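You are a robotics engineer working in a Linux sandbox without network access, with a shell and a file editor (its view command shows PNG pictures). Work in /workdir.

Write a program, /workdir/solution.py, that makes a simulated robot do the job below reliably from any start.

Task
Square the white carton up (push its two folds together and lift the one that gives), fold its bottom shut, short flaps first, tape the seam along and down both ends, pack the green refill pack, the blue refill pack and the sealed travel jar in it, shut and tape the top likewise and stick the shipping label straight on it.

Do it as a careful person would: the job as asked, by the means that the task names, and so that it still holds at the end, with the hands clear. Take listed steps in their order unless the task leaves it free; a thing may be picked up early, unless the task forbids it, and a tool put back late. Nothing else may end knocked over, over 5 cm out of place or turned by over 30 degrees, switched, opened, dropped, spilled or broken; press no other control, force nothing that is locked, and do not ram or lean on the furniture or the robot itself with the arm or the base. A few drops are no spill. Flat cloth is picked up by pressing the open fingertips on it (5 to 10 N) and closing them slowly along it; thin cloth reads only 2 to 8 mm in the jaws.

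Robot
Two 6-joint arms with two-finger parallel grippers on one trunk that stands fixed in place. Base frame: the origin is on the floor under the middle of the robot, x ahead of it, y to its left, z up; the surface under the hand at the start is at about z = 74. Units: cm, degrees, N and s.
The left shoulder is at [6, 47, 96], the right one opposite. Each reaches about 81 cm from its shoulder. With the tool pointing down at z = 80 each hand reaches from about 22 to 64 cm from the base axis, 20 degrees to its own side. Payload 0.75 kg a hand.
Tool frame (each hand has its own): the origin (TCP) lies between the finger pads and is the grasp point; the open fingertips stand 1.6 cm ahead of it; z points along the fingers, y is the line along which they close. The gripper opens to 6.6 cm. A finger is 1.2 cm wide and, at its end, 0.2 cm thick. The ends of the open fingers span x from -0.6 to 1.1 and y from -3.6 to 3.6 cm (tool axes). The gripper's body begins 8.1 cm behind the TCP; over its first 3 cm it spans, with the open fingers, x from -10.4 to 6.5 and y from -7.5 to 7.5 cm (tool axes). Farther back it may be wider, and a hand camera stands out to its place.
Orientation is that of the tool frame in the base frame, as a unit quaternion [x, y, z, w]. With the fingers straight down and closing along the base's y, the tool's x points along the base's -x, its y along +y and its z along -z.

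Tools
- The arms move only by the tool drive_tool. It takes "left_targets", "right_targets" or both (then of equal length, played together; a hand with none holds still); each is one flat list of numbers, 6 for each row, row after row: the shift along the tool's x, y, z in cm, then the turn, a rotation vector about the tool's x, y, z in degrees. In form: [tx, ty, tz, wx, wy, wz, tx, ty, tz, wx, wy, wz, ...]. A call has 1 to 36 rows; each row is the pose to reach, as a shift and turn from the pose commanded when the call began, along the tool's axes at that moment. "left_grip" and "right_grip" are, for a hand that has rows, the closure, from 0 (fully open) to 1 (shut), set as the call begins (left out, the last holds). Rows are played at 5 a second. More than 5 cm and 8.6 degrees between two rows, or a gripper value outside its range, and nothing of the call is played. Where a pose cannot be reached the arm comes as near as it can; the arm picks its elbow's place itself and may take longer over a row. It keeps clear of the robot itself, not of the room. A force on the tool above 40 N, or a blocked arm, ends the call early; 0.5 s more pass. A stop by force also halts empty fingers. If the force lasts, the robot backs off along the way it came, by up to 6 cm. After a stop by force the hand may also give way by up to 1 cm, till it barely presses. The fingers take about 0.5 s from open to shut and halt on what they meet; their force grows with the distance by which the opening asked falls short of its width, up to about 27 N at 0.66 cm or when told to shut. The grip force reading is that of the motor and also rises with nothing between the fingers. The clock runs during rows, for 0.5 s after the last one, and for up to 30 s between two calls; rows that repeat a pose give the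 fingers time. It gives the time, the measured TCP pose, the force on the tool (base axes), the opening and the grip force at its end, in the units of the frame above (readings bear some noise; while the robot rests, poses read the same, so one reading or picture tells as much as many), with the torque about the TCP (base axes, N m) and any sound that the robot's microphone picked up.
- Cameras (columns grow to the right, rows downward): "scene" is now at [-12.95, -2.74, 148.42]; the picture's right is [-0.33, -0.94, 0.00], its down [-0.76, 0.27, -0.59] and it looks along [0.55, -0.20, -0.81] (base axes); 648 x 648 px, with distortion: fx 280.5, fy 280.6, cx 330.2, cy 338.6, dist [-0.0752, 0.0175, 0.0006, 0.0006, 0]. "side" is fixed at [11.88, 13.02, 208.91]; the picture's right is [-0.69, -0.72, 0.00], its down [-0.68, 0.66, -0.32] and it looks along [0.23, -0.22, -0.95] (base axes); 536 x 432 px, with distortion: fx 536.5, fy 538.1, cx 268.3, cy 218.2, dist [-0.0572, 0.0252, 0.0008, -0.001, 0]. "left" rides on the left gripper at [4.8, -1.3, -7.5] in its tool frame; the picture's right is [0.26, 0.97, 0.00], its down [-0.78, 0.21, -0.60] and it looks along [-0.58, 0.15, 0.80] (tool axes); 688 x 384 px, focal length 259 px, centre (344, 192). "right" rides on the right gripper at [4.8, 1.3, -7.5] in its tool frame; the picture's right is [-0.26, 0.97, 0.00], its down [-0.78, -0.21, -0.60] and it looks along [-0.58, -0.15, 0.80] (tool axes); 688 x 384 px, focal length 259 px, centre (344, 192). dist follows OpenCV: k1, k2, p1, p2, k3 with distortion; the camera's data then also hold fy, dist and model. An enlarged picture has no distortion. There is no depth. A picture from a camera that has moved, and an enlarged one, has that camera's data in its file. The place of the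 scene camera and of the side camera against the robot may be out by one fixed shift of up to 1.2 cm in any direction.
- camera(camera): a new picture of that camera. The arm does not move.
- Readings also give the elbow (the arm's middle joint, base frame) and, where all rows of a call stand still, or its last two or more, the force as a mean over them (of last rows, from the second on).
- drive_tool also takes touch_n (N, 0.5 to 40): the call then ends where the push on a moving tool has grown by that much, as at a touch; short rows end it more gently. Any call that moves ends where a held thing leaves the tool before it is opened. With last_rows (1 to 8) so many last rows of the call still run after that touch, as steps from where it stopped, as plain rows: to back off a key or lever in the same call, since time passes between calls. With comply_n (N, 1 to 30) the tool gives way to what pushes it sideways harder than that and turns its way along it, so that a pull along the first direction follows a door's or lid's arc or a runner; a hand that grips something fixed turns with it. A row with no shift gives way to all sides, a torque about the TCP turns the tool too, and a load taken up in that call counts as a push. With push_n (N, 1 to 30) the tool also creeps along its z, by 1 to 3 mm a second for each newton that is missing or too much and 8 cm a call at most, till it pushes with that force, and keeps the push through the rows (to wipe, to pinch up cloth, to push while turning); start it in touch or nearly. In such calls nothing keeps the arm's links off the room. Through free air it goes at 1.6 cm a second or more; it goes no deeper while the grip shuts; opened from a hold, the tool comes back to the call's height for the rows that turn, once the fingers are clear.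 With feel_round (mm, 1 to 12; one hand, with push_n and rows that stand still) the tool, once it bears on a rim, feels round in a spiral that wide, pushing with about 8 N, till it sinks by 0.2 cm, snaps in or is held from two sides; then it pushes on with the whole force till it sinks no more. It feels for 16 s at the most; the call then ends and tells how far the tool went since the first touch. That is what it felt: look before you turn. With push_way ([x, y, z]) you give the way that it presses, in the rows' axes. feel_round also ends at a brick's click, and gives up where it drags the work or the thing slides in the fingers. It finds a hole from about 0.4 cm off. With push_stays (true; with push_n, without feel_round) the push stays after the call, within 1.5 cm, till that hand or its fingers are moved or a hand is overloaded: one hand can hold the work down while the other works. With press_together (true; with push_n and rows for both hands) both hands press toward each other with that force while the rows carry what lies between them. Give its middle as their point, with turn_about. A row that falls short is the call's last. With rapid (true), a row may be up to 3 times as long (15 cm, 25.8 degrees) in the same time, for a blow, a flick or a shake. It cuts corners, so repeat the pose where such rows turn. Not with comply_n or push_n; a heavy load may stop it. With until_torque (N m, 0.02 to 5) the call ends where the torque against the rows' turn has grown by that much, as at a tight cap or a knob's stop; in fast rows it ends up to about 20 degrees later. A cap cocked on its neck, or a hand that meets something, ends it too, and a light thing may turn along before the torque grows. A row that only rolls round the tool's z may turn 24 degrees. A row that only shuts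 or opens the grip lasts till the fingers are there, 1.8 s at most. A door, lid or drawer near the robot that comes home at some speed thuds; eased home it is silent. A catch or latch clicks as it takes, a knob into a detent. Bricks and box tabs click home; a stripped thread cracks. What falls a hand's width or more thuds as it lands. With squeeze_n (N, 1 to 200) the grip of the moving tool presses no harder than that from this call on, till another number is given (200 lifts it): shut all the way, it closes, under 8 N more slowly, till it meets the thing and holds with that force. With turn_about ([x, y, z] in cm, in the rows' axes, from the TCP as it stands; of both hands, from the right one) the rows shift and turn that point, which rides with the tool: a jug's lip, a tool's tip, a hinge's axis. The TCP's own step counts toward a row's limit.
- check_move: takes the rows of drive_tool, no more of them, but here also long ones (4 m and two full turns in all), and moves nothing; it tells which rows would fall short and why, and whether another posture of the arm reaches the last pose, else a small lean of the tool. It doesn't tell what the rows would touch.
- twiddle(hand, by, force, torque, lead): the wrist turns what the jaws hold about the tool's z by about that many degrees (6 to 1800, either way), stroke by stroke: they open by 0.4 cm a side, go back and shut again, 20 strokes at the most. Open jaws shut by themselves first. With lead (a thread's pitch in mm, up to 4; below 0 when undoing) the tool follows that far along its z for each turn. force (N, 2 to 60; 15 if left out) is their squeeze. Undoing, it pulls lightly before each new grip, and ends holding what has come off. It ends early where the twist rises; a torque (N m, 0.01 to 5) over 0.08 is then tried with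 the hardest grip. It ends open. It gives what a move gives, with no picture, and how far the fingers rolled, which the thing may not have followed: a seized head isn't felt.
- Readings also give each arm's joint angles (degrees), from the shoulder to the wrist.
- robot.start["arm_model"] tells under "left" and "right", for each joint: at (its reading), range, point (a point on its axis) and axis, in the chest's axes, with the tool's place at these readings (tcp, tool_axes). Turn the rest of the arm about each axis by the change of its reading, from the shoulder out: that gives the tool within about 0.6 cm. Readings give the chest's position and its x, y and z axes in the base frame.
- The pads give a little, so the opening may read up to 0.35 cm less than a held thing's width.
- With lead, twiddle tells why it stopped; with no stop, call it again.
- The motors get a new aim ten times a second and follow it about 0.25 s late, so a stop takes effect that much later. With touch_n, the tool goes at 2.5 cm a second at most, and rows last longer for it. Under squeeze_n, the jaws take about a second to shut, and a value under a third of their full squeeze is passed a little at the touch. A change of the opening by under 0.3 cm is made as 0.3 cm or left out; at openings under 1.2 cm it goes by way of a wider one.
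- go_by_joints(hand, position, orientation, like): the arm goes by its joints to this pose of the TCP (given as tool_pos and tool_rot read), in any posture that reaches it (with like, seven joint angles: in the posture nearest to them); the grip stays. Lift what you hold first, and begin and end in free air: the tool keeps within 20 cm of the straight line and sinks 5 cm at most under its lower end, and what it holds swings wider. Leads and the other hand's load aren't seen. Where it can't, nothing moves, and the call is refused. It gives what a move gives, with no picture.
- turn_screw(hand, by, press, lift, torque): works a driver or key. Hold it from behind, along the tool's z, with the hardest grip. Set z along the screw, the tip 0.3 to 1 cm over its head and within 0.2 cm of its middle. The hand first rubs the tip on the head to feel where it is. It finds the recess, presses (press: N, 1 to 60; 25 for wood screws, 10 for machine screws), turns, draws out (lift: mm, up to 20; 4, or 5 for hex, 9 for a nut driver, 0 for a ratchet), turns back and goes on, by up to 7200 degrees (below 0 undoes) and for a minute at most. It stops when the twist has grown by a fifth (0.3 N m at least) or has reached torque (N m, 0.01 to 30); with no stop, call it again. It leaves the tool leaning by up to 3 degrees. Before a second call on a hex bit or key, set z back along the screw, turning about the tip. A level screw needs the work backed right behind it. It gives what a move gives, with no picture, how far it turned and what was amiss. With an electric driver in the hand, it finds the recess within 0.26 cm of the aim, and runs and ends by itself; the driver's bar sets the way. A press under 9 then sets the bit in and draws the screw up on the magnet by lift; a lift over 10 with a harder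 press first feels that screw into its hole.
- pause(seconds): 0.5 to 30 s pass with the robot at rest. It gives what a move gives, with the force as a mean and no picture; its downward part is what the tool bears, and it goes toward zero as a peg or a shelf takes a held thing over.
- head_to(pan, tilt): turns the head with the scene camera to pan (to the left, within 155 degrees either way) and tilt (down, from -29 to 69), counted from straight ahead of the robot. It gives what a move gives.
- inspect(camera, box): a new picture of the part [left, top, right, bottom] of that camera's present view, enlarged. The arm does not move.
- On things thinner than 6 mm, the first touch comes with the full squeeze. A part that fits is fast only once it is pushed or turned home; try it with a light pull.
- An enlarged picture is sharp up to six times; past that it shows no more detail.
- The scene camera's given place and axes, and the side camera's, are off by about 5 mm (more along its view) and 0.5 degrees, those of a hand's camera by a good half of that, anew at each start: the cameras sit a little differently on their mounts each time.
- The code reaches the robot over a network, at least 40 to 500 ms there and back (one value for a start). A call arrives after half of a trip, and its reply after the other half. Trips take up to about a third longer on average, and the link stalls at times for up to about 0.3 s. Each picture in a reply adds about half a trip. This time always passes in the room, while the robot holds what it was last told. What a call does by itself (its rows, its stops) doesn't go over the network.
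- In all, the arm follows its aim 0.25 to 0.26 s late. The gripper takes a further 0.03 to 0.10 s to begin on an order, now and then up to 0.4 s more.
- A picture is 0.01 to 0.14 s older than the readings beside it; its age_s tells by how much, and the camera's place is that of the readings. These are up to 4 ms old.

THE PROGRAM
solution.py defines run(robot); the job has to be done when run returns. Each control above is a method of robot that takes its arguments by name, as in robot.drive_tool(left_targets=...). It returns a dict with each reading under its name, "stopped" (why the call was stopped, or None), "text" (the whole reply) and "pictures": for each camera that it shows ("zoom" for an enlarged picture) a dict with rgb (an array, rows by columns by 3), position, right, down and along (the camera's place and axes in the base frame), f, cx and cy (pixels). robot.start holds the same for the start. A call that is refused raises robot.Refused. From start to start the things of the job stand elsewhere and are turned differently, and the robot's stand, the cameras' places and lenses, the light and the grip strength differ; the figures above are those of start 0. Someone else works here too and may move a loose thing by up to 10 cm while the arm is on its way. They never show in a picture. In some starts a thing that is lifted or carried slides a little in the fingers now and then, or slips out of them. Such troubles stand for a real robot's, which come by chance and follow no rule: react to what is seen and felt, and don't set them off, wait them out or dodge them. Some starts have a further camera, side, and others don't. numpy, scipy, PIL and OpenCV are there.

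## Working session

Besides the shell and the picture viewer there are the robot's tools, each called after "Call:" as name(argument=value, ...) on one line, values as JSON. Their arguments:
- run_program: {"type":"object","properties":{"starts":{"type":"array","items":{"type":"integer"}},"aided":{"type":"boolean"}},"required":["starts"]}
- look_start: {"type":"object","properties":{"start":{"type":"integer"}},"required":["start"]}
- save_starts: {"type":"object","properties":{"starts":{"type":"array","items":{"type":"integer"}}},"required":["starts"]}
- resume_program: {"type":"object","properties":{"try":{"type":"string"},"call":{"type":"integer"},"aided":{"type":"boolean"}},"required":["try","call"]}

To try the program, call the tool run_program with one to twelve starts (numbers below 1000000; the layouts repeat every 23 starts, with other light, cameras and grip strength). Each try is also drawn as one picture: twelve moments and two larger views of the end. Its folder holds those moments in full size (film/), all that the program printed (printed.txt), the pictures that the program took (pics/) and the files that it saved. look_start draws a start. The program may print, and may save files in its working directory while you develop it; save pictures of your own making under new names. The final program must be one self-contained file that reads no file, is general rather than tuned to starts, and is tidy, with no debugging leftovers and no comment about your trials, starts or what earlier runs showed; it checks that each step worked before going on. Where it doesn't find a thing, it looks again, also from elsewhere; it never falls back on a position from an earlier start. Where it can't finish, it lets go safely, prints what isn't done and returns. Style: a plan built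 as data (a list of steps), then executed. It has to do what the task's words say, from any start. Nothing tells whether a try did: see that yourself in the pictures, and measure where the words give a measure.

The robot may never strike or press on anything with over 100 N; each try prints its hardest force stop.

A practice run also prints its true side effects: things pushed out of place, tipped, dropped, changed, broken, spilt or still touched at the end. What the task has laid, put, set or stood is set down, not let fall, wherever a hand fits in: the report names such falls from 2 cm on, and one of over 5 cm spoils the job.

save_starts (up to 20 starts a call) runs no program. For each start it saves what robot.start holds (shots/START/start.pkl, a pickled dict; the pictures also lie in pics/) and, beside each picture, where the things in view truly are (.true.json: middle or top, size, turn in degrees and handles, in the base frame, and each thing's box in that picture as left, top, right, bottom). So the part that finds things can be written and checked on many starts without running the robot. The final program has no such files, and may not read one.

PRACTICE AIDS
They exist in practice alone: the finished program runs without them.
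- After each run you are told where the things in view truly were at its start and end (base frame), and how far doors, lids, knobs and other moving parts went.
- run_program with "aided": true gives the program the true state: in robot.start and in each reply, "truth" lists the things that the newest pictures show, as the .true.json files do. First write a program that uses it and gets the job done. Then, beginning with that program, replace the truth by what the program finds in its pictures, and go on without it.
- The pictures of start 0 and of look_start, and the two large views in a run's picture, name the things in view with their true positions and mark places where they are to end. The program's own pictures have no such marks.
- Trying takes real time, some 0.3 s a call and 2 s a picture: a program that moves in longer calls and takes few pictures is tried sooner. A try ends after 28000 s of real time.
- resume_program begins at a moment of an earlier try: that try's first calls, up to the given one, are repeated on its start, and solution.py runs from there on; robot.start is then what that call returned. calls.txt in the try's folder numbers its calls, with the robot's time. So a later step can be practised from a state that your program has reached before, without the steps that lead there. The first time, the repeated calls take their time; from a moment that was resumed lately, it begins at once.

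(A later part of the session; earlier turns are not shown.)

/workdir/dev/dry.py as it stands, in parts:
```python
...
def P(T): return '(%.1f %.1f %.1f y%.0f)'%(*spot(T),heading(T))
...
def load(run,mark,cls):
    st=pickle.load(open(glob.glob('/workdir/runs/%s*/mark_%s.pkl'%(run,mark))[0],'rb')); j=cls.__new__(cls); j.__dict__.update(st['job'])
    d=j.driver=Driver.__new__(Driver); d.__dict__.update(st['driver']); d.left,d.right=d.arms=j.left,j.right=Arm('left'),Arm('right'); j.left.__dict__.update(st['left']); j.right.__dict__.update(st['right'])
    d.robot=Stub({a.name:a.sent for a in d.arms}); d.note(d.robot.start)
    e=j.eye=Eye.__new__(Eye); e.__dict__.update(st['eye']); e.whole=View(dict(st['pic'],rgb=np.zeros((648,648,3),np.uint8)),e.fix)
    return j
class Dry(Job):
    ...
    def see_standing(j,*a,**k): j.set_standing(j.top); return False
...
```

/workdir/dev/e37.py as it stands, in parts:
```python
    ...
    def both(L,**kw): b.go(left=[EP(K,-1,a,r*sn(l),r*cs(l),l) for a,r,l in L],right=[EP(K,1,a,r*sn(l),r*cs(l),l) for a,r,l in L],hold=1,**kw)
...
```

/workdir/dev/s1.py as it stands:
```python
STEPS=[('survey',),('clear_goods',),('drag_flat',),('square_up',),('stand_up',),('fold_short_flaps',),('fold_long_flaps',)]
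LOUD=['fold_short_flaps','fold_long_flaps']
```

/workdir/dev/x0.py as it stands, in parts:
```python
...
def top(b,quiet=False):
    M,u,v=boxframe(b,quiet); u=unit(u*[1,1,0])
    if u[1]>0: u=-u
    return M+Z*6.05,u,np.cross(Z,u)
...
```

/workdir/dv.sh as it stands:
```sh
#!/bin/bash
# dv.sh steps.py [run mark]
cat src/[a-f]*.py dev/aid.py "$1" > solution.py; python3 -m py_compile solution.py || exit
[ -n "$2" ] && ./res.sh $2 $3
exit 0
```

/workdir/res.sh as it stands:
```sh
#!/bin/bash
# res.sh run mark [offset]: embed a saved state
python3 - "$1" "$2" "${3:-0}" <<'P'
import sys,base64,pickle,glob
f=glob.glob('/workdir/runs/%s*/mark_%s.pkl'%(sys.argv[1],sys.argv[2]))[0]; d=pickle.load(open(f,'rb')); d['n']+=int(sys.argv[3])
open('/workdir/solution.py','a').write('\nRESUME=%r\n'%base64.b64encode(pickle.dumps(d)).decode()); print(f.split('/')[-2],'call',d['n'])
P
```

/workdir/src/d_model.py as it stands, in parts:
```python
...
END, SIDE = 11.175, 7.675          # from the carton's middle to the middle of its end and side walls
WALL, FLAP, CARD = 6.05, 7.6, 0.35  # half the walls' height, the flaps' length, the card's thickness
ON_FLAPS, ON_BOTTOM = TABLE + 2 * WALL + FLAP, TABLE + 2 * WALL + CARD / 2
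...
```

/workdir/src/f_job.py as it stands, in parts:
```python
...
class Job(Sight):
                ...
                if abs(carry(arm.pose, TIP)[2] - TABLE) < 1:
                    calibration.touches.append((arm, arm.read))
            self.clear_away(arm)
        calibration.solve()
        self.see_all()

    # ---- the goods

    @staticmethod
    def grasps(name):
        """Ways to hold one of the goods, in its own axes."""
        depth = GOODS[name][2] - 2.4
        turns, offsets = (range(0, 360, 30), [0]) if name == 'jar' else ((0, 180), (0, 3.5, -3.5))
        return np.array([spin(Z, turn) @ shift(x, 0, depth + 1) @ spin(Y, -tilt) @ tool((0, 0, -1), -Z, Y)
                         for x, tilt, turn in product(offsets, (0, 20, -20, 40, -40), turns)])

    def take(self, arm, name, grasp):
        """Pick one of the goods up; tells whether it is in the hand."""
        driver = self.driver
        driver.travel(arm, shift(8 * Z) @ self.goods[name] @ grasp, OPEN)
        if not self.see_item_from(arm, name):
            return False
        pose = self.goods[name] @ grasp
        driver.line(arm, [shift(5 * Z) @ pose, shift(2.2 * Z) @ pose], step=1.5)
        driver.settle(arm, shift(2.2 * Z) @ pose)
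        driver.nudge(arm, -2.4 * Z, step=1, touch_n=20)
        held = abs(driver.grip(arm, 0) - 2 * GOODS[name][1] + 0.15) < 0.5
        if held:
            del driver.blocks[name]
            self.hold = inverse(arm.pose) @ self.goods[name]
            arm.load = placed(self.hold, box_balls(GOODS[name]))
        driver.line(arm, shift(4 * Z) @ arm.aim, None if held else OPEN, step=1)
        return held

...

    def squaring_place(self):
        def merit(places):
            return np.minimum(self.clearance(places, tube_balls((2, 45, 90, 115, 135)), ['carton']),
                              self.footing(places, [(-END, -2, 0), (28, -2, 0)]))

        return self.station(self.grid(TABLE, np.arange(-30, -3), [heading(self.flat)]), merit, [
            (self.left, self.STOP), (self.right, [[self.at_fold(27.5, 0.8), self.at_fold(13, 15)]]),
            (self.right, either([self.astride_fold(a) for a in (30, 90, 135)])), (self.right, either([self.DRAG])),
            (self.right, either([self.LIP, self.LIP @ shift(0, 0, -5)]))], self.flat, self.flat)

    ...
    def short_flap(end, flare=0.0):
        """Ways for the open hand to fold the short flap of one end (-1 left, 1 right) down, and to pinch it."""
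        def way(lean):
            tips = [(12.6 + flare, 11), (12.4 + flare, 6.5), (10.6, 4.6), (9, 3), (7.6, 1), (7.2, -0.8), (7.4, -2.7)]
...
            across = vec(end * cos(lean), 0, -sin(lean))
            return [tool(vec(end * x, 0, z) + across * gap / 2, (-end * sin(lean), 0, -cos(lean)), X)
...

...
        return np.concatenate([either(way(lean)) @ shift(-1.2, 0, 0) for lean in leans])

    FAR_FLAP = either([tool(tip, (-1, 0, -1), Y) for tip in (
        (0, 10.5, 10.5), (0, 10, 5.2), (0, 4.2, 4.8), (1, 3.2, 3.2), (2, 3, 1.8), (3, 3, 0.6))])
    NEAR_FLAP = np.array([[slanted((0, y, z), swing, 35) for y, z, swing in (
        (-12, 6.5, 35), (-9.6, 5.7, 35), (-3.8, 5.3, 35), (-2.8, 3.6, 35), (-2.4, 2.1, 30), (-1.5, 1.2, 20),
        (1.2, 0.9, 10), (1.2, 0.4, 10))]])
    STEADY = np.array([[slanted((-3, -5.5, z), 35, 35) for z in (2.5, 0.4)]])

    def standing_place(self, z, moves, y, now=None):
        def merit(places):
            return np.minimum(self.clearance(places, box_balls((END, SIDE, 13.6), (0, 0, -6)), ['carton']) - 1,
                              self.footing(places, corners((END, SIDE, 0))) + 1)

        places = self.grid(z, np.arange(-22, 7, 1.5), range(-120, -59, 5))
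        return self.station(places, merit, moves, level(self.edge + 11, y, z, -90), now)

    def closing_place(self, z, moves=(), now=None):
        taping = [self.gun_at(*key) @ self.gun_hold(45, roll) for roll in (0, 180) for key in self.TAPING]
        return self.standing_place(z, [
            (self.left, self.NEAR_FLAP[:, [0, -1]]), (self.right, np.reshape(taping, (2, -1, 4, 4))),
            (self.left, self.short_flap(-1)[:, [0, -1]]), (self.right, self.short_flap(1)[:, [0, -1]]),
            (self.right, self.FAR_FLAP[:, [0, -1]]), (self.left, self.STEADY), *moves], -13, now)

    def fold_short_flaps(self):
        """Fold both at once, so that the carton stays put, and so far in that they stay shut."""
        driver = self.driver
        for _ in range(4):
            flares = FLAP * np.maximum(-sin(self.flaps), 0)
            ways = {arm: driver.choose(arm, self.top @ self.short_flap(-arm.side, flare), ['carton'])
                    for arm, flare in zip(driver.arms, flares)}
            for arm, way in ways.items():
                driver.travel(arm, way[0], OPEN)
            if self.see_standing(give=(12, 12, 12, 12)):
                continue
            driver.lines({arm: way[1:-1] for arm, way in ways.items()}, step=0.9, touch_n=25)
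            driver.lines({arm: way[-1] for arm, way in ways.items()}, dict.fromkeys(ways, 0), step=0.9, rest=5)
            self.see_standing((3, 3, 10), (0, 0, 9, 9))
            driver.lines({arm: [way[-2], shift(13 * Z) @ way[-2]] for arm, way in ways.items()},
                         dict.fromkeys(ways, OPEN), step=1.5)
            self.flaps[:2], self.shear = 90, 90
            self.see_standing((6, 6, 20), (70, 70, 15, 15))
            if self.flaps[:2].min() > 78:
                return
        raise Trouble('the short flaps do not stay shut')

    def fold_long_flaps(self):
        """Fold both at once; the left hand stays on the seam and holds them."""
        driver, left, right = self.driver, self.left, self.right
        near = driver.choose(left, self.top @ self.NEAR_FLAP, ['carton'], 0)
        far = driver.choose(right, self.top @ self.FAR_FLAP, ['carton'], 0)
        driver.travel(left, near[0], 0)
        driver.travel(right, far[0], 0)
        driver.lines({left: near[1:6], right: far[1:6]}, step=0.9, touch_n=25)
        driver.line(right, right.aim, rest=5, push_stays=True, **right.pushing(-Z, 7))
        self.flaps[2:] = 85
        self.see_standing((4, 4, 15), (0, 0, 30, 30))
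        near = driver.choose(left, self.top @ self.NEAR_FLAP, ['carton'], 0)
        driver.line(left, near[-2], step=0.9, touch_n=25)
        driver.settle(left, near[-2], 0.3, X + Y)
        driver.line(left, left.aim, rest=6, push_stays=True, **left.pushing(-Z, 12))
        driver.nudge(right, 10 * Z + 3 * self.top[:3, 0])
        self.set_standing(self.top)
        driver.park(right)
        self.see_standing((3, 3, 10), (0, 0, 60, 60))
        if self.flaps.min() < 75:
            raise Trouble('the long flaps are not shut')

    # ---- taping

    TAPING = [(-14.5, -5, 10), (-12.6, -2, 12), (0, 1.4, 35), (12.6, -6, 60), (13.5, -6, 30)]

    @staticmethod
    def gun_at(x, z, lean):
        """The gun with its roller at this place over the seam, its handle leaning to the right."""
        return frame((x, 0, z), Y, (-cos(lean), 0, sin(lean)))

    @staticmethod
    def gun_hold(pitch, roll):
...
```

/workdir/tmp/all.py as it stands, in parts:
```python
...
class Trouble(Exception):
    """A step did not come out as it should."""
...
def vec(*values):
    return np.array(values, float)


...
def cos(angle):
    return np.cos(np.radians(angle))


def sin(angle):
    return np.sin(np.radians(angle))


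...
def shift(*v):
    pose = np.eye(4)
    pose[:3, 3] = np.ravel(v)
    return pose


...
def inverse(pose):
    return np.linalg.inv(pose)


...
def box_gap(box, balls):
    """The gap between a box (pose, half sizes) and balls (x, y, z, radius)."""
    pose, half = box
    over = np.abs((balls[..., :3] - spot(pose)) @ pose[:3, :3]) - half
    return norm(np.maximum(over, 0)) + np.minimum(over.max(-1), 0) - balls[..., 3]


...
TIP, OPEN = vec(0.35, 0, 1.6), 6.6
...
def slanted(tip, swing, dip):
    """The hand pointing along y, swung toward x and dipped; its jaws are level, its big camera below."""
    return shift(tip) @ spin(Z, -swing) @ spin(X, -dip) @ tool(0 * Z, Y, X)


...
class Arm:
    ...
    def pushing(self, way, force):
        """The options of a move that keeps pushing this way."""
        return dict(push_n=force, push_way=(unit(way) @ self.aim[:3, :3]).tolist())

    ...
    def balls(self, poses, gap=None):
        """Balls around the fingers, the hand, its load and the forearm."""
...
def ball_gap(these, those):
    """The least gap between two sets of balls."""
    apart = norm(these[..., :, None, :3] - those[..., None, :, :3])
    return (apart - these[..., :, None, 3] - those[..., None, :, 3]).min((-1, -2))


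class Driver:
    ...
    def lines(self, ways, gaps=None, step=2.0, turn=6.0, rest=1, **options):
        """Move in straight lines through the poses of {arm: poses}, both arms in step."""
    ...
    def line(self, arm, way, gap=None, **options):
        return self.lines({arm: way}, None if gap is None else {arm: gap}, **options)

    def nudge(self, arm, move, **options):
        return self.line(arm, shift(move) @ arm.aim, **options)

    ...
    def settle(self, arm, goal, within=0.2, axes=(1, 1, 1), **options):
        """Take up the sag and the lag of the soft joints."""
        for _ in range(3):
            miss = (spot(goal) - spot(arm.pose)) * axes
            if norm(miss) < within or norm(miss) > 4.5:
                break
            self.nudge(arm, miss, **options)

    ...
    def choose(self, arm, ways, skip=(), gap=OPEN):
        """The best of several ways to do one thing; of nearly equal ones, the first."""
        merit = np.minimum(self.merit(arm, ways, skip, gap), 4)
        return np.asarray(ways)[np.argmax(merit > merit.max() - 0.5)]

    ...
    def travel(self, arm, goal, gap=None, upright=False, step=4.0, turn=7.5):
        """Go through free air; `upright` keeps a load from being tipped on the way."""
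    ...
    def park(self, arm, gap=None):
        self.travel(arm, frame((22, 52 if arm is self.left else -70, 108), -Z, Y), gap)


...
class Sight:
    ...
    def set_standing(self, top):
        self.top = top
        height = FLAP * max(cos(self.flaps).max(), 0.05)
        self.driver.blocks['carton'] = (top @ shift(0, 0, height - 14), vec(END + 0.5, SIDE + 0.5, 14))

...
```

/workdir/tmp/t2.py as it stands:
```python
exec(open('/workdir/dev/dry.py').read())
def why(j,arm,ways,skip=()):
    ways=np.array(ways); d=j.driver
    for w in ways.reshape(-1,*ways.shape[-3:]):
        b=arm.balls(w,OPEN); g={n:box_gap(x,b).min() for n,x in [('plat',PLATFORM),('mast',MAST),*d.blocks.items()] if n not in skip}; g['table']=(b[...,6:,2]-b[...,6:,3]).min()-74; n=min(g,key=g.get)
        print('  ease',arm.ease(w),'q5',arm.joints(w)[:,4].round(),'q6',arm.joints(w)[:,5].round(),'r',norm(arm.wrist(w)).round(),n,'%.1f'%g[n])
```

View /workdir/tmp/m.png

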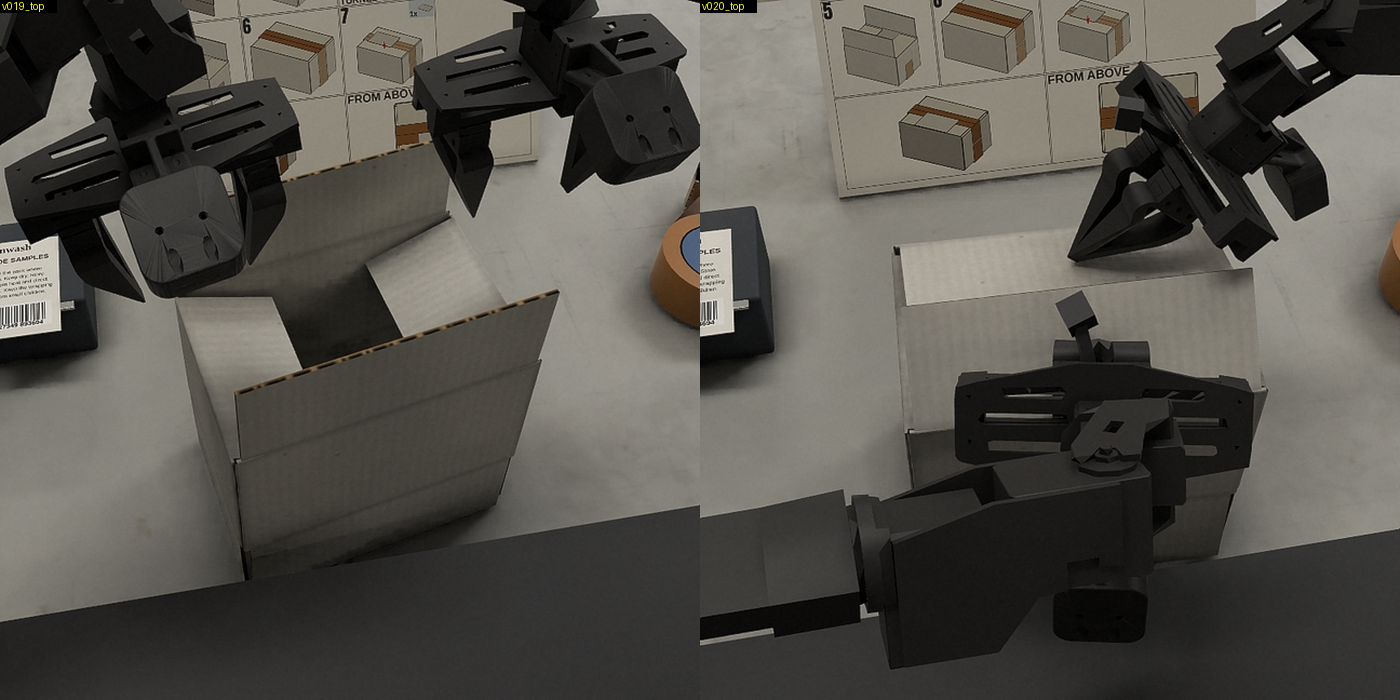

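```bash
cd /workdir && python3 - <<'E'
s=open('src/f_job.py').read()
a=s.index("    FAR_FLAP ="); b=s.index("    def standing_place")
s=s[:a]+'''    FLAP_ARC = [(11.5, 7)] + [(SIDE + 0.3 * cos(a) - 6 * sin(a), 6 * cos(a) + 0.5 * sin(a)) for a in (-12, 15, 40, 65, 90)]
    FAR_FLAP = np.array([[slanted((2.5, y, z), swing, 45) for y, z in FLAP_ARC] for swing in (-130, -110)])
    NEAR_FLAP = np.array([[slanted((2.5, -y, z), 35, 35) for y, z in FLAP_ARC]])
    SEAM = np.array([[slanted((-0.5, y, z), 12, 29) for y, z in ((-1, 8), (0, 5.2), (1.4, 2.8), (1.9, 1.2), (1.9, 0.5))]])
    STEADY = np.array([[slanted((-3, -5.5, z), 35, 35) for z in (2.5, 0.4)]])

'''+s[b:]
s=s.replace("(self.left, self.NEAR_FLAP[:, [0, -1]]), (self.right, np.reshape(taping, (2, -1, 4, 4))),","(self.left, self.SEAM[:, [0, -1]]), (self.right, np.reshape(taping, (2, -1, 4, 4))),\n            (self.left, self.NEAR_FLAP[:, [0, -1]]),")
s=s.replace("dict.fromkeys(ways, 0), step=0.9, rest=5)","dict.fromkeys(ways, 0.3), step=0.9, rest=5)")
s=s.replace("            self.see_standing((3, 3, 10), (0, 0, 9, 9))\n","")
a=s.index("    def fold_long_flaps"); b=s.index("    # ---- taping")
s=s[:a]+'''    def fold_long_flaps(self):
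        """Fold both at once; then the left hand lies across the seam and holds them."""
        driver, left, right = self.driver, self.left, self.right
        near = driver.choose(left, self.top @ self.NEAR_FLAP, ['carton'], 0)
        far = driver.choose(right, self.top @ self.FAR_FLAP, ['carton'], 0)
        driver.travel(left, near[0], 0)
        driver.travel(right, far[0], 0)
        driver.lines({left: near[1:], right: far[1:]}, step=0.9, touch_n=30)
        driver.line(right, right.aim, rest=5, push_stays=True, **right.pushing(-Z, 8))
        driver.line(left, [near[-2], near[-3], shift(3 * Z) @ near[-3]], step=1.5)
        self.flaps[2:] = 50, 88
        self.see_standing((4, 4, 15), (0, 0, 30, 15))
        seam = self.top @ self.SEAM[0]
        driver.line(left, seam[0])
        driver.settle(left, seam[0], 0.3)
        driver.line(left, left.lag @ seam[1:], step=0.8, touch_n=30)
        driver.line(left, left.aim, rest=6, push_stays=True, **left.pushing(-Z, 10))
        driver.nudge(right, 10 * Z + 3 * self.top[:3, 0])
        self.flaps[2] = 88
        self.set_standing(self.top)
        driver.park(right)
        self.see_standing((3, 3, 10), (0, 0, 60, 60))
        if self.flaps[2:].min() < 75:
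            raise Trouble('the long flaps are not shut')

'''+s[b:]
open('src/f_job.py','w').write(s)
E
cat > tmp/t3.py <<'E'
exec(open('/workdir/tmp/t2.py').read())
j=load('097',6,Dry); print(P(j.top)); g=j.closing_place(ON_FLAPS); print(P(g),j.margin)
why(j,j.left,j.top@j.NEAR_FLAP,['carton']); why(j,j.right,j.top@j.FAR_FLAP,['carton']); why(j,j.left,j.top@j.SEAM,['carton'])
print(ball_gap(j.left.balls(j.top@j.SEAM[0],0),j.right.balls(j.top@j.FAR_FLAP[0,-1],0)),ball_gap(j.left.balls(j.top@j.NEAR_FLAP[0],0),j.right.balls(j.top@j.FAR_FLAP[0],0)))
print(box_gap((j.top@shift(0,0,-10),vec(END,SIDE,10)),j.right.balls(j.top@j.FAR_FLAP,0)[...,6:-5,:]).min(-1),box_gap((j.top@shift(0,0,-10),vec(END,SIDE,10)),j.left.balls(j.top@j.SEAM,0)[...,6:-5,:]).min(-1))
E
python3 tmp/t3.py; ./dv.sh dev/s1.py 096 5
```

```text
096_start12 call 181Traceback (most recent call last):
  File "/workdir/tmp/t3.py", line 1, in <module>
    exec(open('/workdir/tmp/t2.py').read())
    ~~~~^^^^^^^^^^^^^^^^^^^^^^^^^^^^^^^^^^^
  File "<string>", line 1, in <module>
  File "<string>", line 2, in <module>
  File "/workdir/tmp/all.py", line 1006, in <module>
    class Job(Sight):
    ...<385 lines>...
    
  File "/workdir/tmp/all.py", line 1313, in Job
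    (0, 9.8, 10.5), (0, 9.4, 6.5), (0, 6.5, 5.2), (0.5, 4.6, 3.8), (2, 3.4, 2), (3, 3, 0.6))])
                                                                  ^^^^^^^^
NameError: name 'FLAP_ARC' is not defined
```

Call:
resume_program(try="runs/096_start12", call=181, aided=true)

```text
start 12: the program crashed; ended at 380 s after 0 calls; force stops 0; side effects: none; picture: runs/098_start12/film.png
truly, at the start (base frame, cm): white carton middle [40.0, -12.5, 74.2], turned -90.0 degrees; refill pack middle [26.2, 9.2, 76.0], turned 78.0 degrees; white carton inside top [34.5, -12.5, 81.8], turned -90.0 degrees; refill pack middle [37.0, 10.0, 76.0], turned -93.0 degrees; sealed travel jar middle [27.2, 27.3, 79.1], turned 106.0 degrees; shipping label middle [50.0, 14.0, 81.5], turned -90.0 degrees; white carton left bottom flap middle [30.5, -9.0, 74.8], turned to 0.0 degrees (shut 90.0, open 0.0); white carton left wall middle [40.0, -9.0, 74.8], turned to 2.0 degrees (shut 90.0, open 0.0); white carton front bottom flap middle [30.1, -12.5, 74.2], turned to 0.0 degrees (shut 90.0, open 0.0); white carton left top flap middle [49.5, -9.0, 74.8], turned to 0.0 degrees (shut 90.0, open 0.0); white carton front top flap middle [49.9, -12.5, 74.2], turned to 0.0 degrees (shut 90.0, open 0.0); white carton back bottom flap middle [30.1, -27.5, 75.1], turned to 0.0 degrees (shut 90.0, open 0.0); white carton back wall middle [40.0, -27.5, 75.1], turned to 178.0 degrees (shut 90.0, open 0.0); white carton back top flap middle [49.9, -27.5, 75.1], turned to 0.0 degrees (shut 90.0, open 0.0); label feeder middle [52.6, 14.0, 77.7], turned -90.0 degrees
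truly, at the end (base frame, cm): white carton middle [23.2, -12.3, 87.6], turned -81.0 degrees; refill pack middle [60.8, 37.8, 76.0], turned 0.0 degrees; white carton inside top [30.8, -11.1, 93.1], turned -81.0 degrees; refill pack middle [43.3, 37.7, 76.0], turned -179.0 degrees; sealed travel jar middle [27.2, 27.3, 79.1], turned 106.0 degrees; shipping label middle [50.0, 14.0, 81.5], turned -90.0 degrees; white carton back bottom flap middle [38.6, -11.9, 97.5], turned to -1.4 degrees (shut 90.0, open 0.0); white carton right bottom flap middle [32.6, -23.1, 97.1], turned to -0.0 degrees (shut 90.0, open 0.0); white carton back wall middle [38.5, -11.9, 87.6], turned to 97.7 degrees (shut 90.0, open 0.0); white carton left bottom flap middle [29.2, -1.0, 97.1], turned to 0.0 degrees (shut 90.0, open 0.0); white carton front bottom flap middle [23.1, -12.3, 97.5], turned to -1.4 degrees (shut 90.0, open 0.0); white carton right wall middle [32.6, -23.1, 87.6], turned to 82.3 degrees (shut 90.0, open 0.0); white carton left wall middle [29.2, -1.0, 87.6], turned to 82.3 degrees (shut 90.0, open 0.0); white carton back top flap middle [38.5, -11.9, 77.8], turned to 0.5 degrees (shut 90.0, open 0.0); white carton right top flap middle [32.6, -23.1, 78.2], turned to -0.0 degrees (shut 90.0, open 0.0); white carton left top flap middle [29.2, -1.1, 78.2], turned to 1.2 degrees (shut 90.0, open 0.0)
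truly, parts that move: white carton left bottom flap turns from 90 (shut) to 0 (open) degrees: 0 at the start, 0 to 0 on the way, 0 at the end; white carton left wall turns from 90 (shut) to 0 (open) degrees: 2 at the start, 2 to 82.3 on the way, 82.3 at the end; white carton front bottom flap turns from 90 (shut) to 0 (open) degrees: 0 at the start, -1.4 to 0 on the way, -1.4 at the end; white carton left top flap turns from 90 (shut) to 0 (open) degrees: 0 at the start, 0 to 1.2 on the way, 1.2 at the end; white carton front top flap turns from 90 (shut) to 0 (open) degrees: 0 at the start, 0 to 0 on the way, 0 at the end; white carton back bottom flap turns from 90 (shut) to 0 (open) degrees: 0 at the start, -1.4 to 0 on the way, -1.4 at the end; white carton back wall turns from 90 (shut) to 0 (open) degrees: 178 at the start, 97.7 to 178 on the way, 97.7 at the end; white carton back top flap turns from 90 (shut) to 0 (open) degrees: 0 at the start, 0 to 0.5 on the way, 0.5 at the end
Traceback (most recent call last):
  File "solution.py", line 1006, in <module>
    class Job(Sight):
  File "solution.py", line 1313, in Job
    FAR_FLAP = np.array([[slanted((2.5, y, z), swing, 45) for y, z in FLAP_ARC] for swing in (-130, -110)])
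                                                                      ^^^^^^^^
NameError: name 'FLAP_ARC' is not defined
```

```bash
cd /workdir && python3 - <<'E'
import textwrap,re
s=open('src/f_job.py').read()
out=[]
def cut(a,b):
    global s
    i=s.index(a); k=s.index(b,i); t=s[i:k]; s=s[:i]+s[k:]; out.append(textwrap.dedent(t).replace('@staticmethod\n','\n').rstrip()+'\n\n'); 
cut("    @staticmethod\n    def grasps","    def take")
cut("    DRAG = ","    def squaring_place")
cut("    @staticmethod\n    def short_flap","    def standing_place")
i=s.index("    TAPING ="); out.append(textwrap.dedent(s[i:]).replace('@staticmethod\n','\n').rstrip()+'\n\n'); s=s[:i]
for n in 'grasps DRAG STOP LIP at_fold astride_fold short_flap FAR_FLAP NEAR_FLAP SEAM STEADY TAPING gun_at gun_hold'.split():
    s=s.replace('self.'+n,n)
s=s.replace("grasps = grasps(name)","grasps = holds(name)")
w='''# ---------------------------------------------------------------- the ways of the hands
# A way is a list of key poses in the frame of the thing worked on; most come as several ways to choose from.

'''+'\n'.join(out).replace('def grasps','def holds')
w=re.sub(r'\n{4,}','\n\n\n',w)
open('src/e_ways.py','w').write(w+'\n'); open('src/f_job.py','w').write(s)
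E
cat src/e_ways.py; sed -i 's/j\.\(NEAR_FLAP\|FAR_FLAP\|SEAM\)/\1/g' tmp/t3.py; python3 tmp/t3.py
```

```text
# ---------------------------------------------------------------- the ways of the hands
# A way is a list of key poses in the frame of the thing worked on; most come as several ways to choose from.


def holds(name):
    """Ways to hold one of the goods, in its own axes."""
    depth = GOODS[name][2] - 2.4
    turns, offsets = (range(0, 360, 30), [0]) if name == 'jar' else ((0, 180), (0, 3.5, -3.5))
    return np.array([spin(Z, turn) @ shift(x, 0, depth + 1) @ spin(Y, -tilt) @ tool((0, 0, -1), -Z, Y)
                     for x, tilt, turn in product(offsets, (0, 20, -20, 40, -40), turns)])


DRAG = tool((8, 0, 1.3), -Z, X)
STOP = either([tool((x, 0, z), (sin(50), 0, -cos(50)), X) for x, z in ((-12.8, 0.15), (-17, 3))], (0, 20, -20))
LIP = shift(0, -11.3, 2 * SIDE + CARD / 2) @ spin(Z, 25) @ spin(X, -15) @ frame(0 * Z, Y, Z)


def at_fold(x, z, tilt=30):
    """The leading corner of the shut fingertips at this place."""
    return tool((x + 0.6 * cos(tilt), 0, z - 0.6 * sin(tilt)), (-sin(tilt), 0, -cos(tilt)), -Y)


def astride_fold(shear, above=0.0):
    """One fingertip of the open hand on the upper wall, the other behind the right one."""
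    x, z = 11 + 15 * cos(shear), 2 * CARD + 15 * sin(shear)
    behind = np.interp(shear, (62, 90, 120, 145), (-1.2, 0.35, 1.9, 3.2))
    return tool((x + behind - 3.0, 0, z - 1.4 + above), (-sin(25), 0, -cos(25)), X)


def short_flap(end, flare=0.0):
    """Ways for the open hand to fold the short flap of one end (-1 left, 1 right) down, and to pinch it."""
    def way(lean):
        tips = [(12.6 + flare, 11), (12.4 + flare, 6.5), (10.6, 4.6), (9, 3), (7.6, 1), (7.2, -0.8), (7.4, -2.7)]
        gaps = [OPEN] * len(tips) + [0.8]
        across = vec(end * cos(lean), 0, -sin(lean))
        return [tool(vec(end * x, 0, z) + across * gap / 2, (-end * sin(lean), 0, -cos(lean)), X)
                for (x, z), gap in zip(tips + [(END - 0.5, -2.7)], gaps)]

    leans = (0, 8, 16, 22) if end < 0 else (0,)
    return np.concatenate([either(way(lean)) @ shift(-1.2, 0, 0) for lean in leans])

FLAP_ARC = [(11.5, 7)] + [(SIDE + 0.3 * cos(a) - 6 * sin(a), 6 * cos(a) + 0.5 * sin(a)) for a in (-12, 15, 40, 65, 90)]
FAR_FLAP = np.array([[slanted((2.5, y, z), swing, 45) for y, z in FLAP_ARC] for swing in (-130, -110)])
NEAR_FLAP = np.array([[slanted((2.5, -y, z), 35, 35) for y, z in FLAP_ARC]])
SEAM = np.array([[slanted((-0.5, y, z), 12, 29) for y, z in ((-1, 8), (0, 5.2), (1.4, 2.8), (1.9, 1.2), (1.9, 0.5))]])
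STEADY = np.array([[slanted((-3, -5.5, z), 35, 35) for z in (2.5, 0.4)]])


TAPING = [(-14.5, -5, 10), (-12.6, -2, 12), (0, 1.4, 35), (12.6, -6, 60), (13.5, -6, 30)]


def gun_at(x, z, lean):
    """The gun with its roller at this place over the seam, its handle leaning to the right."""
    return frame((x, 0, z), Y, (-cos(lean), 0, sin(lean)))


def gun_hold(pitch, roll):
    """The hand on the gun's handle, in the gun's axes; at pitch 0 the fingers point to the nose."""
    return frame(GUN_GRIP, (cos(pitch), 0, sin(pitch)), Y) @ spin(Z, roll)


(30.7 -12.2 93.7 y-80)
(32.0 -13.0 93.7 y-95) 2.380240266940774
  ease [0.4 1.2 1.5 2.  2.6 3.1] q5 [73. 69. 66. 62. 59. 56.] q6 [105. 103. 104. 104. 102.  99.] r [59. 58. 57. 57. 56. 56.] plat 8.8
  ease [ 1.4  3.9  6.4  8.   9.  10. ] q5 [107. 102.  98.  94.  90.  86.] q6 [74. 70. 68. 66. 63. 60.] r [58. 55. 53. 50. 48. 47.] leaflet 7.6
  ease [ 6.3  8.8 11.2 12.  13.  13.8] q5 [88. 84. 81. 78. 74. 71.] q6 [81. 78. 77. 75. 72. 68.] r [53. 50. 48. 45. 43. 42.] leaflet 11.7
  ease [-1.5 -0.8 -0.2  0.1  0.2] q5 [90. 85. 81. 79. 79.] q6 [104.  96.  93.  90.  89.] r [61. 60. 59. 59. 59.] plat 7.2
[5.8 4.8 2.8 2.1 2. ] [20.2 17.7 12.1  7.4  4.1  2.7]
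[[12.3 10.6 10.5  8.4  6.1  3.9]
 [11.6 10.3  9.3  7.9  6.2  4.6]] [[8.8 6.4 4.2 3.4 2.7]]
```

```bash
cd /workdir && python3 - <<'E'
s=open('src/f_job.py').read()
a=s.index("    def fold_short_flaps"); b=s.index("    def fold_long_flaps")
s=s[:a]+'''    def fold_short_flaps(self):
        """Fold both at once, so that the carton stays put; pinch them to the walls, and so set it right."""
        driver = self.driver
        goal = self.closing_place(self.top[2, 3])
        for _ in range(5):
            ways = {}
            for arm, flare in zip(driver.arms, FLAP * np.maximum(-sin(self.flaps), 0)):
                own = short_flap(-arm.side, flare)
                ways[arm] = driver.choose(arm, np.hstack([self.top @ own, goal @ own[:, [-1, -2, 0]]]), ['carton'])
                driver.travel(arm, ways[arm][0], OPEN)
            if self.see_standing(give=(12, 12, 12, 12)):
                continue
            driver.lines({arm: way[1:7] for arm, way in ways.items()}, step=0.9, touch_n=25)
            driver.lines({arm: way[7] for arm, way in ways.items()}, dict.fromkeys(ways, 0.3), step=0.9, rest=5)
            driver.lines({arm: shift(0.8 * Z) @ way[7:9] for arm, way in ways.items()}, step=1, turn=3)
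            driver.lines({arm: arm.lag @ way[8] for arm, way in ways.items()}, step=1, rest=3)
            driver.lines({arm: [way[9], shift(13 * Z) @ way[9]] for arm, way in ways.items()},
                         dict.fromkeys(ways, OPEN), step=1.5)
            self.flaps[:2], self.shear, self.top = 100, 90, goal
            self.see_standing((8, 8, 25), (90, 90, 15, 15))
            if self.flaps[:2].min() > 89:
                return
        raise Trouble('the short flaps do not stay shut')

'''+s[b:]
open('src/f_job.py','w').write(s)
E
cat > tmp/t3.py <<'E'
exec(open('/workdir/tmp/t2.py').read())
j=load('096',5,Dry); j.fold_short_flaps(); j.fold_long_flaps(); print(P(j.top),j.margin)
E
python3 tmp/t3.py && ./dv.sh dev/s1.py 096 5
```

```text
(32.0 -13.0 93.7 y-95) 2.380240266940774
096_start12 call 181
```

Call:
resume_program(try="runs/096_start12", call=181, aided=true)

```text
start 12: the program ran to its end; ended at 456 s after 32 calls; force stops 0; side effects: order box back bottom is still touched; order box is still touched; order box front bottom is still touched; picture: runs/099_start12/film.png
truly, at the start (base frame, cm): white carton middle [40.0, -12.5, 74.2], turned -90.0 degrees; refill pack middle [26.2, 9.2, 76.0], turned 78.0 degrees; white carton inside top [34.5, -12.5, 81.8], turned -90.0 degrees; refill pack middle [37.0, 10.0, 76.0], turned -93.0 degrees; sealed travel jar middle [27.2, 27.3, 79.1], turned 106.0 degrees; shipping label middle [50.0, 14.0, 81.5], turned -90.0 degrees; white carton left bottom flap middle [30.5, -9.0, 74.8], turned to 0.0 degrees (shut 90.0, open 0.0); white carton left wall middle [40.0, -9.0, 74.8], turned to 2.0 degrees (shut 90.0, open 0.0); white carton front bottom flap middle [30.1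, -12.5, 74.2], turned to 0.0 degrees (shut 90.0, open 0.0); white carton left top flap middle [49.5, -9.0, 74.8], turned to 0.0 degrees (shut 90.0, open 0.0); white carton front top flap middle [49.9, -12.5, 74.2], turned to 0.0 degrees (shut 90.0, open 0.0); white carton back bottom flap middle [30.1, -27.5, 75.1], turned to 0.0 degrees (shut 90.0, open 0.0); white carton back wall middle [40.0, -27.5, 75.1], turned to 178.0 degrees (shut 90.0, open 0.0); white carton back top flap middle [49.9, -27.5, 75.1], turned to 0.0 degrees (shut 90.0, open 0.0); label feeder middle [52.6, 14.0, 77.7], turned -90.0 degrees
truly, at the end (base frame, cm): white carton middle [18.4, -12.5, 87.2], turned -94.0 degrees; refill pack middle [60.8, 37.8, 76.0], turned 0.0 degrees; white carton inside top [25.9, -13.1, 92.9], turned -94.0 degrees; refill pack middle [43.3, 37.7, 76.0], turned -179.0 degrees; sealed travel jar middle [27.2, 27.3, 79.1], turned 106.0 degrees; shipping label middle [50.0, 14.0, 81.5], turned -90.0 degrees; white carton back bottom flap middle [32.7, -14.1, 97.5], turned to 10.2 degrees (shut 90.0, open 0.0); white carton left bottom flap middle [26.3, -5.9, 92.3], turned to 101.7 degrees (shut 90.0, open 0.0); white carton back wall middle [33.7, -14.2, 87.7], turned to 92.1 degrees (shut 90.0, open 0.0); white carton front bottom flap middle [21.1, -12.7, 95.8], turned to 50.8 degrees (shut 90.0, open 0.0); white carton right bottom flap middle [25.5, -20.8, 92.3], turned to 101.4 degrees (shut 90.0, open 0.0); white carton left wall middle [26.8, -2.2, 87.4], turned to 87.9 degrees (shut 90.0, open 0.0); white carton right wall middle [25.2, -24.5, 87.4], turned to 87.9 degrees (shut 90.0, open 0.0); white carton back top flap middle [34.0, -14.2, 77.8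], turned to -0.9 degrees (shut 90.0, open 0.0); white carton left top flap middle [27.1, -2.5, 78.0], turned to 3.6 degrees (shut 90.0, open 0.0); white carton front top flap middle [18.7, -12.6, 77.3], turned to 0.7 degrees (shut 90.0, open 0.0)
truly, parts that move: white carton left bottom flap turns from 90 (shut) to 0 (open) degrees: 0 at the start, 0 to 172 on the way, 101.7 at the end; white carton left wall turns from 90 (shut) to 0 (open) degrees: 2 at the start, 2 to 89.4 on the way, 87.9 at the end; white carton front bottom flap turns from 90 (shut) to 0 (open) degrees: 0 at the start, -1.4 to 72 on the way, 50.8 at the end; white carton left top flap turns from 90 (shut) to 0 (open) degrees: 0 at the start, 0 to 3.8 on the way, 3.6 at the end; white carton front top flap turns from 90 (shut) to 0 (open) degrees: 0 at the start, 0 to 0.9 on the way, 0.7 at the end; white carton back bottom flap turns from 90 (shut) to 0 (open) degrees: 0 at the start, -1.5 to 12.9 on the way, 10.2 at the end; white carton back wall turns from 90 (shut) to 0 (open) degrees: 178 at the start, 90.6 to 178 on the way, 92.1 at the end; white carton back top flap turns from 90 (shut) to 0 (open) degrees: 0 at the start, -0.9 to 0.7 on the way, -0.9 at the end
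 y-81) sh 83 [-1.  0. -1. -1.] q 0.51 true (30.9 -12.1 y-81) z 93.6 tilt 0 sh 82 bbf=-1 fbf=-1 lbf=0 rbf=0
     [187] l tip [-10.4  -0.6  -2.4] err [0.2 0.7 1.2] F [2.1 0.8 8.7] w 6.6 r tip [10.8 -0.9 -2.1] err [0.1 0.4 0.6] F [-0.1  1.7  8.8] w 6.6 
     [188] l tip [-10.8  -1.1  -2.8] err [0.3 0.1 0. ] F [7.8 0.8 1.4] w 0.7 r tip [11.2 -0.8 -2.3] err [0.1 0.5 0.4] F [-2.1  5.3  8.2] w 0.5 
     [189] l tip [-10.2   2.4  -2.3] err [-0.2 -0.2 -0.2] F [-12.6  -6.3  -4.6] w 0.7 r tip [11.3 -2.5 -1.9] err [-0.2  0.3 -0. ] F [-5.3  8.6  0. ] w 0.6 
     [190] l tip [-10.1   2.7  -2.6] err [-0.3 -0.1 -0.1] F [-12.4  -5.6  -1.4] w 0.7 r tip [11.3 -2.7 -2.3] err [-0.4  0.3  0.4] F [-6.3  7.5  7. ] w 0.5 
     [191] l tip [-9.6  2.7  9.5] err [-0.1  0.2  0.1] F [-16.3  -5.5  -6.1] w 6.6 r tip [11.2 -2.6  9.6] err [ 0.1  0.1 -0.7] F [-0.5  1.4 -5.9] w 6.6 
   v18 top (31.8 -12.7 93.7 y-95) sh 90 [99. 98. -0. -0.] q 0.65 true (32.0 -12.7 y-94) z 93.6 tilt 0 sh 89 bbf=-1 fbf=-1 lbf=102 rbf=101
#6 fold_short_flaps done: call 194 t=409 cpu 4 margin 2.4
     [195] l tip [  2.5 -11.4   7. ] err [-0.   0.1 -0. ] F [ 7.5 -0.2  2.6] w 0.0 
     [196] r tip [ 2.5 11.5  7.3] err [0.  0.  0.3] F [-0.2  1.8  4.7] w 0.0 
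     [197] l tip [ 3.2 -2.7  2.1] err [ 0.7 -1.   1.5] F [ 2.8 -2.8 11.1] w 0.0 r tip [2.7 2.4 1. ] err [0.3 0.7 0.5] F [-0.2  6.2  5.4] w 0.0 
     [198] r tip [2.7 2.5 0.7] err [0.2 0.8 0.4] F [ 1.1  4.5 10.8] w 0.0 
     [199] l tip [ 2.5 -3.9  5.9] err [-0.   0.1 -1.9] F [ 3.1  1.4 -6.7] w 0.0 
   v19 top (30.7 -12.8 93.7 y-90) sh 90 [99. 98. 63. 91.] q 0.32 true (26.4 -13.1 y-92) z 93.4 tilt 2 sh 87 bbf=12 fbf=38 lbf=101 rbf=101
     [203] l tip [-0.7 -0.8  8. ] err [-0.2  0.2 -0. ] F [-17.9  -1.3  -2.4] w 0.0 
     [204] l tip [-0.4 -1.   8.1] err [-0.1  0.3  0.1] F [-18.5  -1.8  -2.7] w 0.0 
     [205] l tip [-0.2  1.7  2.9] err [0.1 0.1 2.4] F [ 1.8 -2.4 16.3] w 0.0 
     [206] l tip [-0.2  1.7  2.9] err [0.3 0.1 0.4] F [ 1.4 -1.1 12.2] w 0.0 
     [207] r tip [5.5 2.5 8.9] err [-0.1 -0.1 -1.4] F [-2.1  0.7 -5.8] w 0.0 
     [208] r tip [57.3 -8.3 12.2] err [ 0.1  0.3 -0.5] F [6.9 5.  4.2] w 0.0 
   v20 top (29.0 -14.0 93.7 y-94) sh 90 [99. 98. 44. 33.] q 0.26 true (25.9 -13.3 y-94) z 93.5 tilt 2 sh 88 bbf=10 fbf=50 lbf=101 rbf=101
TROUBLE fold_long_flaps the long flaps are not shut
   at l tip [ 32.1 -12.7  96.4] err [-0.2 -0.4  0.2] F [-0.4 -5.7 13.6] w 0.0 ease 2.3
   at r tip [ 21.7 -69.9 106. ] err [ 0.   0.  -0.4] F [ 0.3 -0.1 -4.5] w 0.0 ease 8.4
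```

```bash
cd /workdir && python3 - <<'E'
s=open('src/e_ways.py').read()
a=s.index("FLAP_ARC ="); b=s.index("SEAM =")
s=s[:a]+'''
FLAP_ARC = [(11.5, 6.5)] + [(SIDE + 0.3 * cos(a) - 5.5 * sin(a), 5.5 * cos(a) + 0.5 * sin(a)) for a in (-12, 15, 40, 65, 90)]
FAR_FLAP = np.array([[slanted((2.5, y, z), swing, 45) for y, z in FLAP_ARC] for swing in (-130, -110)])
NEAR_FLAP = np.array([[slanted((2, -y, z + 0.7), 35, 35) for y, z in FLAP_ARC]])
NEAR_STOP = np.array([slanted((2, -y, 2.4), 35, 35) for y in (8.6, 7, 6, 7, 8)])
'''+s[b:]
open('src/e_ways.py','w').write(s)
s=open('src/f_job.py').read()
s=s.replace('''        """Fold both at once, so that the carton stays put; pinch them to the walls, and so set it right."""
        driver = self.driver
''','''        """Fold each against the other hand and pinch it to its wall; so held, the carton is set right."""
        driver, left, right = self.driver, self.left, self.right
''')
s=s.replace('''            driver.lines({arm: way[1:7] for arm, way in ways.items()}, step=0.9, touch_n=25)
            driver.lines({arm: way[7] for arm, way in ways.items()}, dict.fromkeys(ways, 0.3), step=0.9, rest=5)
''','''            driver.line(left, [ways[left][1], self.top @ shift(1.2, 0, -4.5) @ inverse(self.top) @ ways[left][1]], step=1.2)
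            for arm in right, left:
                driver.line(arm, ways[arm][1:7], step=0.9, touch_n=30)
                driver.line(arm, ways[arm][7], 0.3, step=0.9, rest=5)
''')
a=s.index("    def fold_long_flaps"); b=s.index("        seam = self.top @ SEAM")
s=s[:a]+'''    def fold_long_flaps(self):
        """Fold each against the other hand; then the left one lies across the seam and holds both."""
        driver, left, right = self.driver, self.left, self.right
        far = driver.choose(right, self.top @ FAR_FLAP, ['carton'], 0)
        driver.travel(left, self.top @ NEAR_FLAP[0, 0], 0)
        driver.travel(right, far[0], 0)
        driver.lines({left: self.top @ NEAR_STOP, right: far[1:]}, step=0.9, touch_n=30)
        driver.line(right, right.aim, rest=5, push_stays=True, **right.pushing(-Z, 10))
        driver.line(left, self.top @ NEAR_FLAP[0, 0])
        self.flaps[3] = 88
        self.see_standing((4, 4, 15), (0, 0, 20, 60))
        near = self.top @ NEAR_FLAP[0]
        driver.line(left, near[1:], step=0.9, touch_n=30)
        driver.line(left, [near[-2], near[-3], shift(3 * Z) @ near[-3]], step=1.5)
        self.flaps[2] = 50
        self.see_standing((4, 4, 15), (0, 0, 30, 15))
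'''+s[b:]
open('src/f_job.py','w').write(s)
E
python3 tmp/t3.py && ./dv.sh dev/s1.py 096 5
```

```text
(32.0 -13.0 93.7 y-95) 2.380240266940774
096_start12 call 181
```

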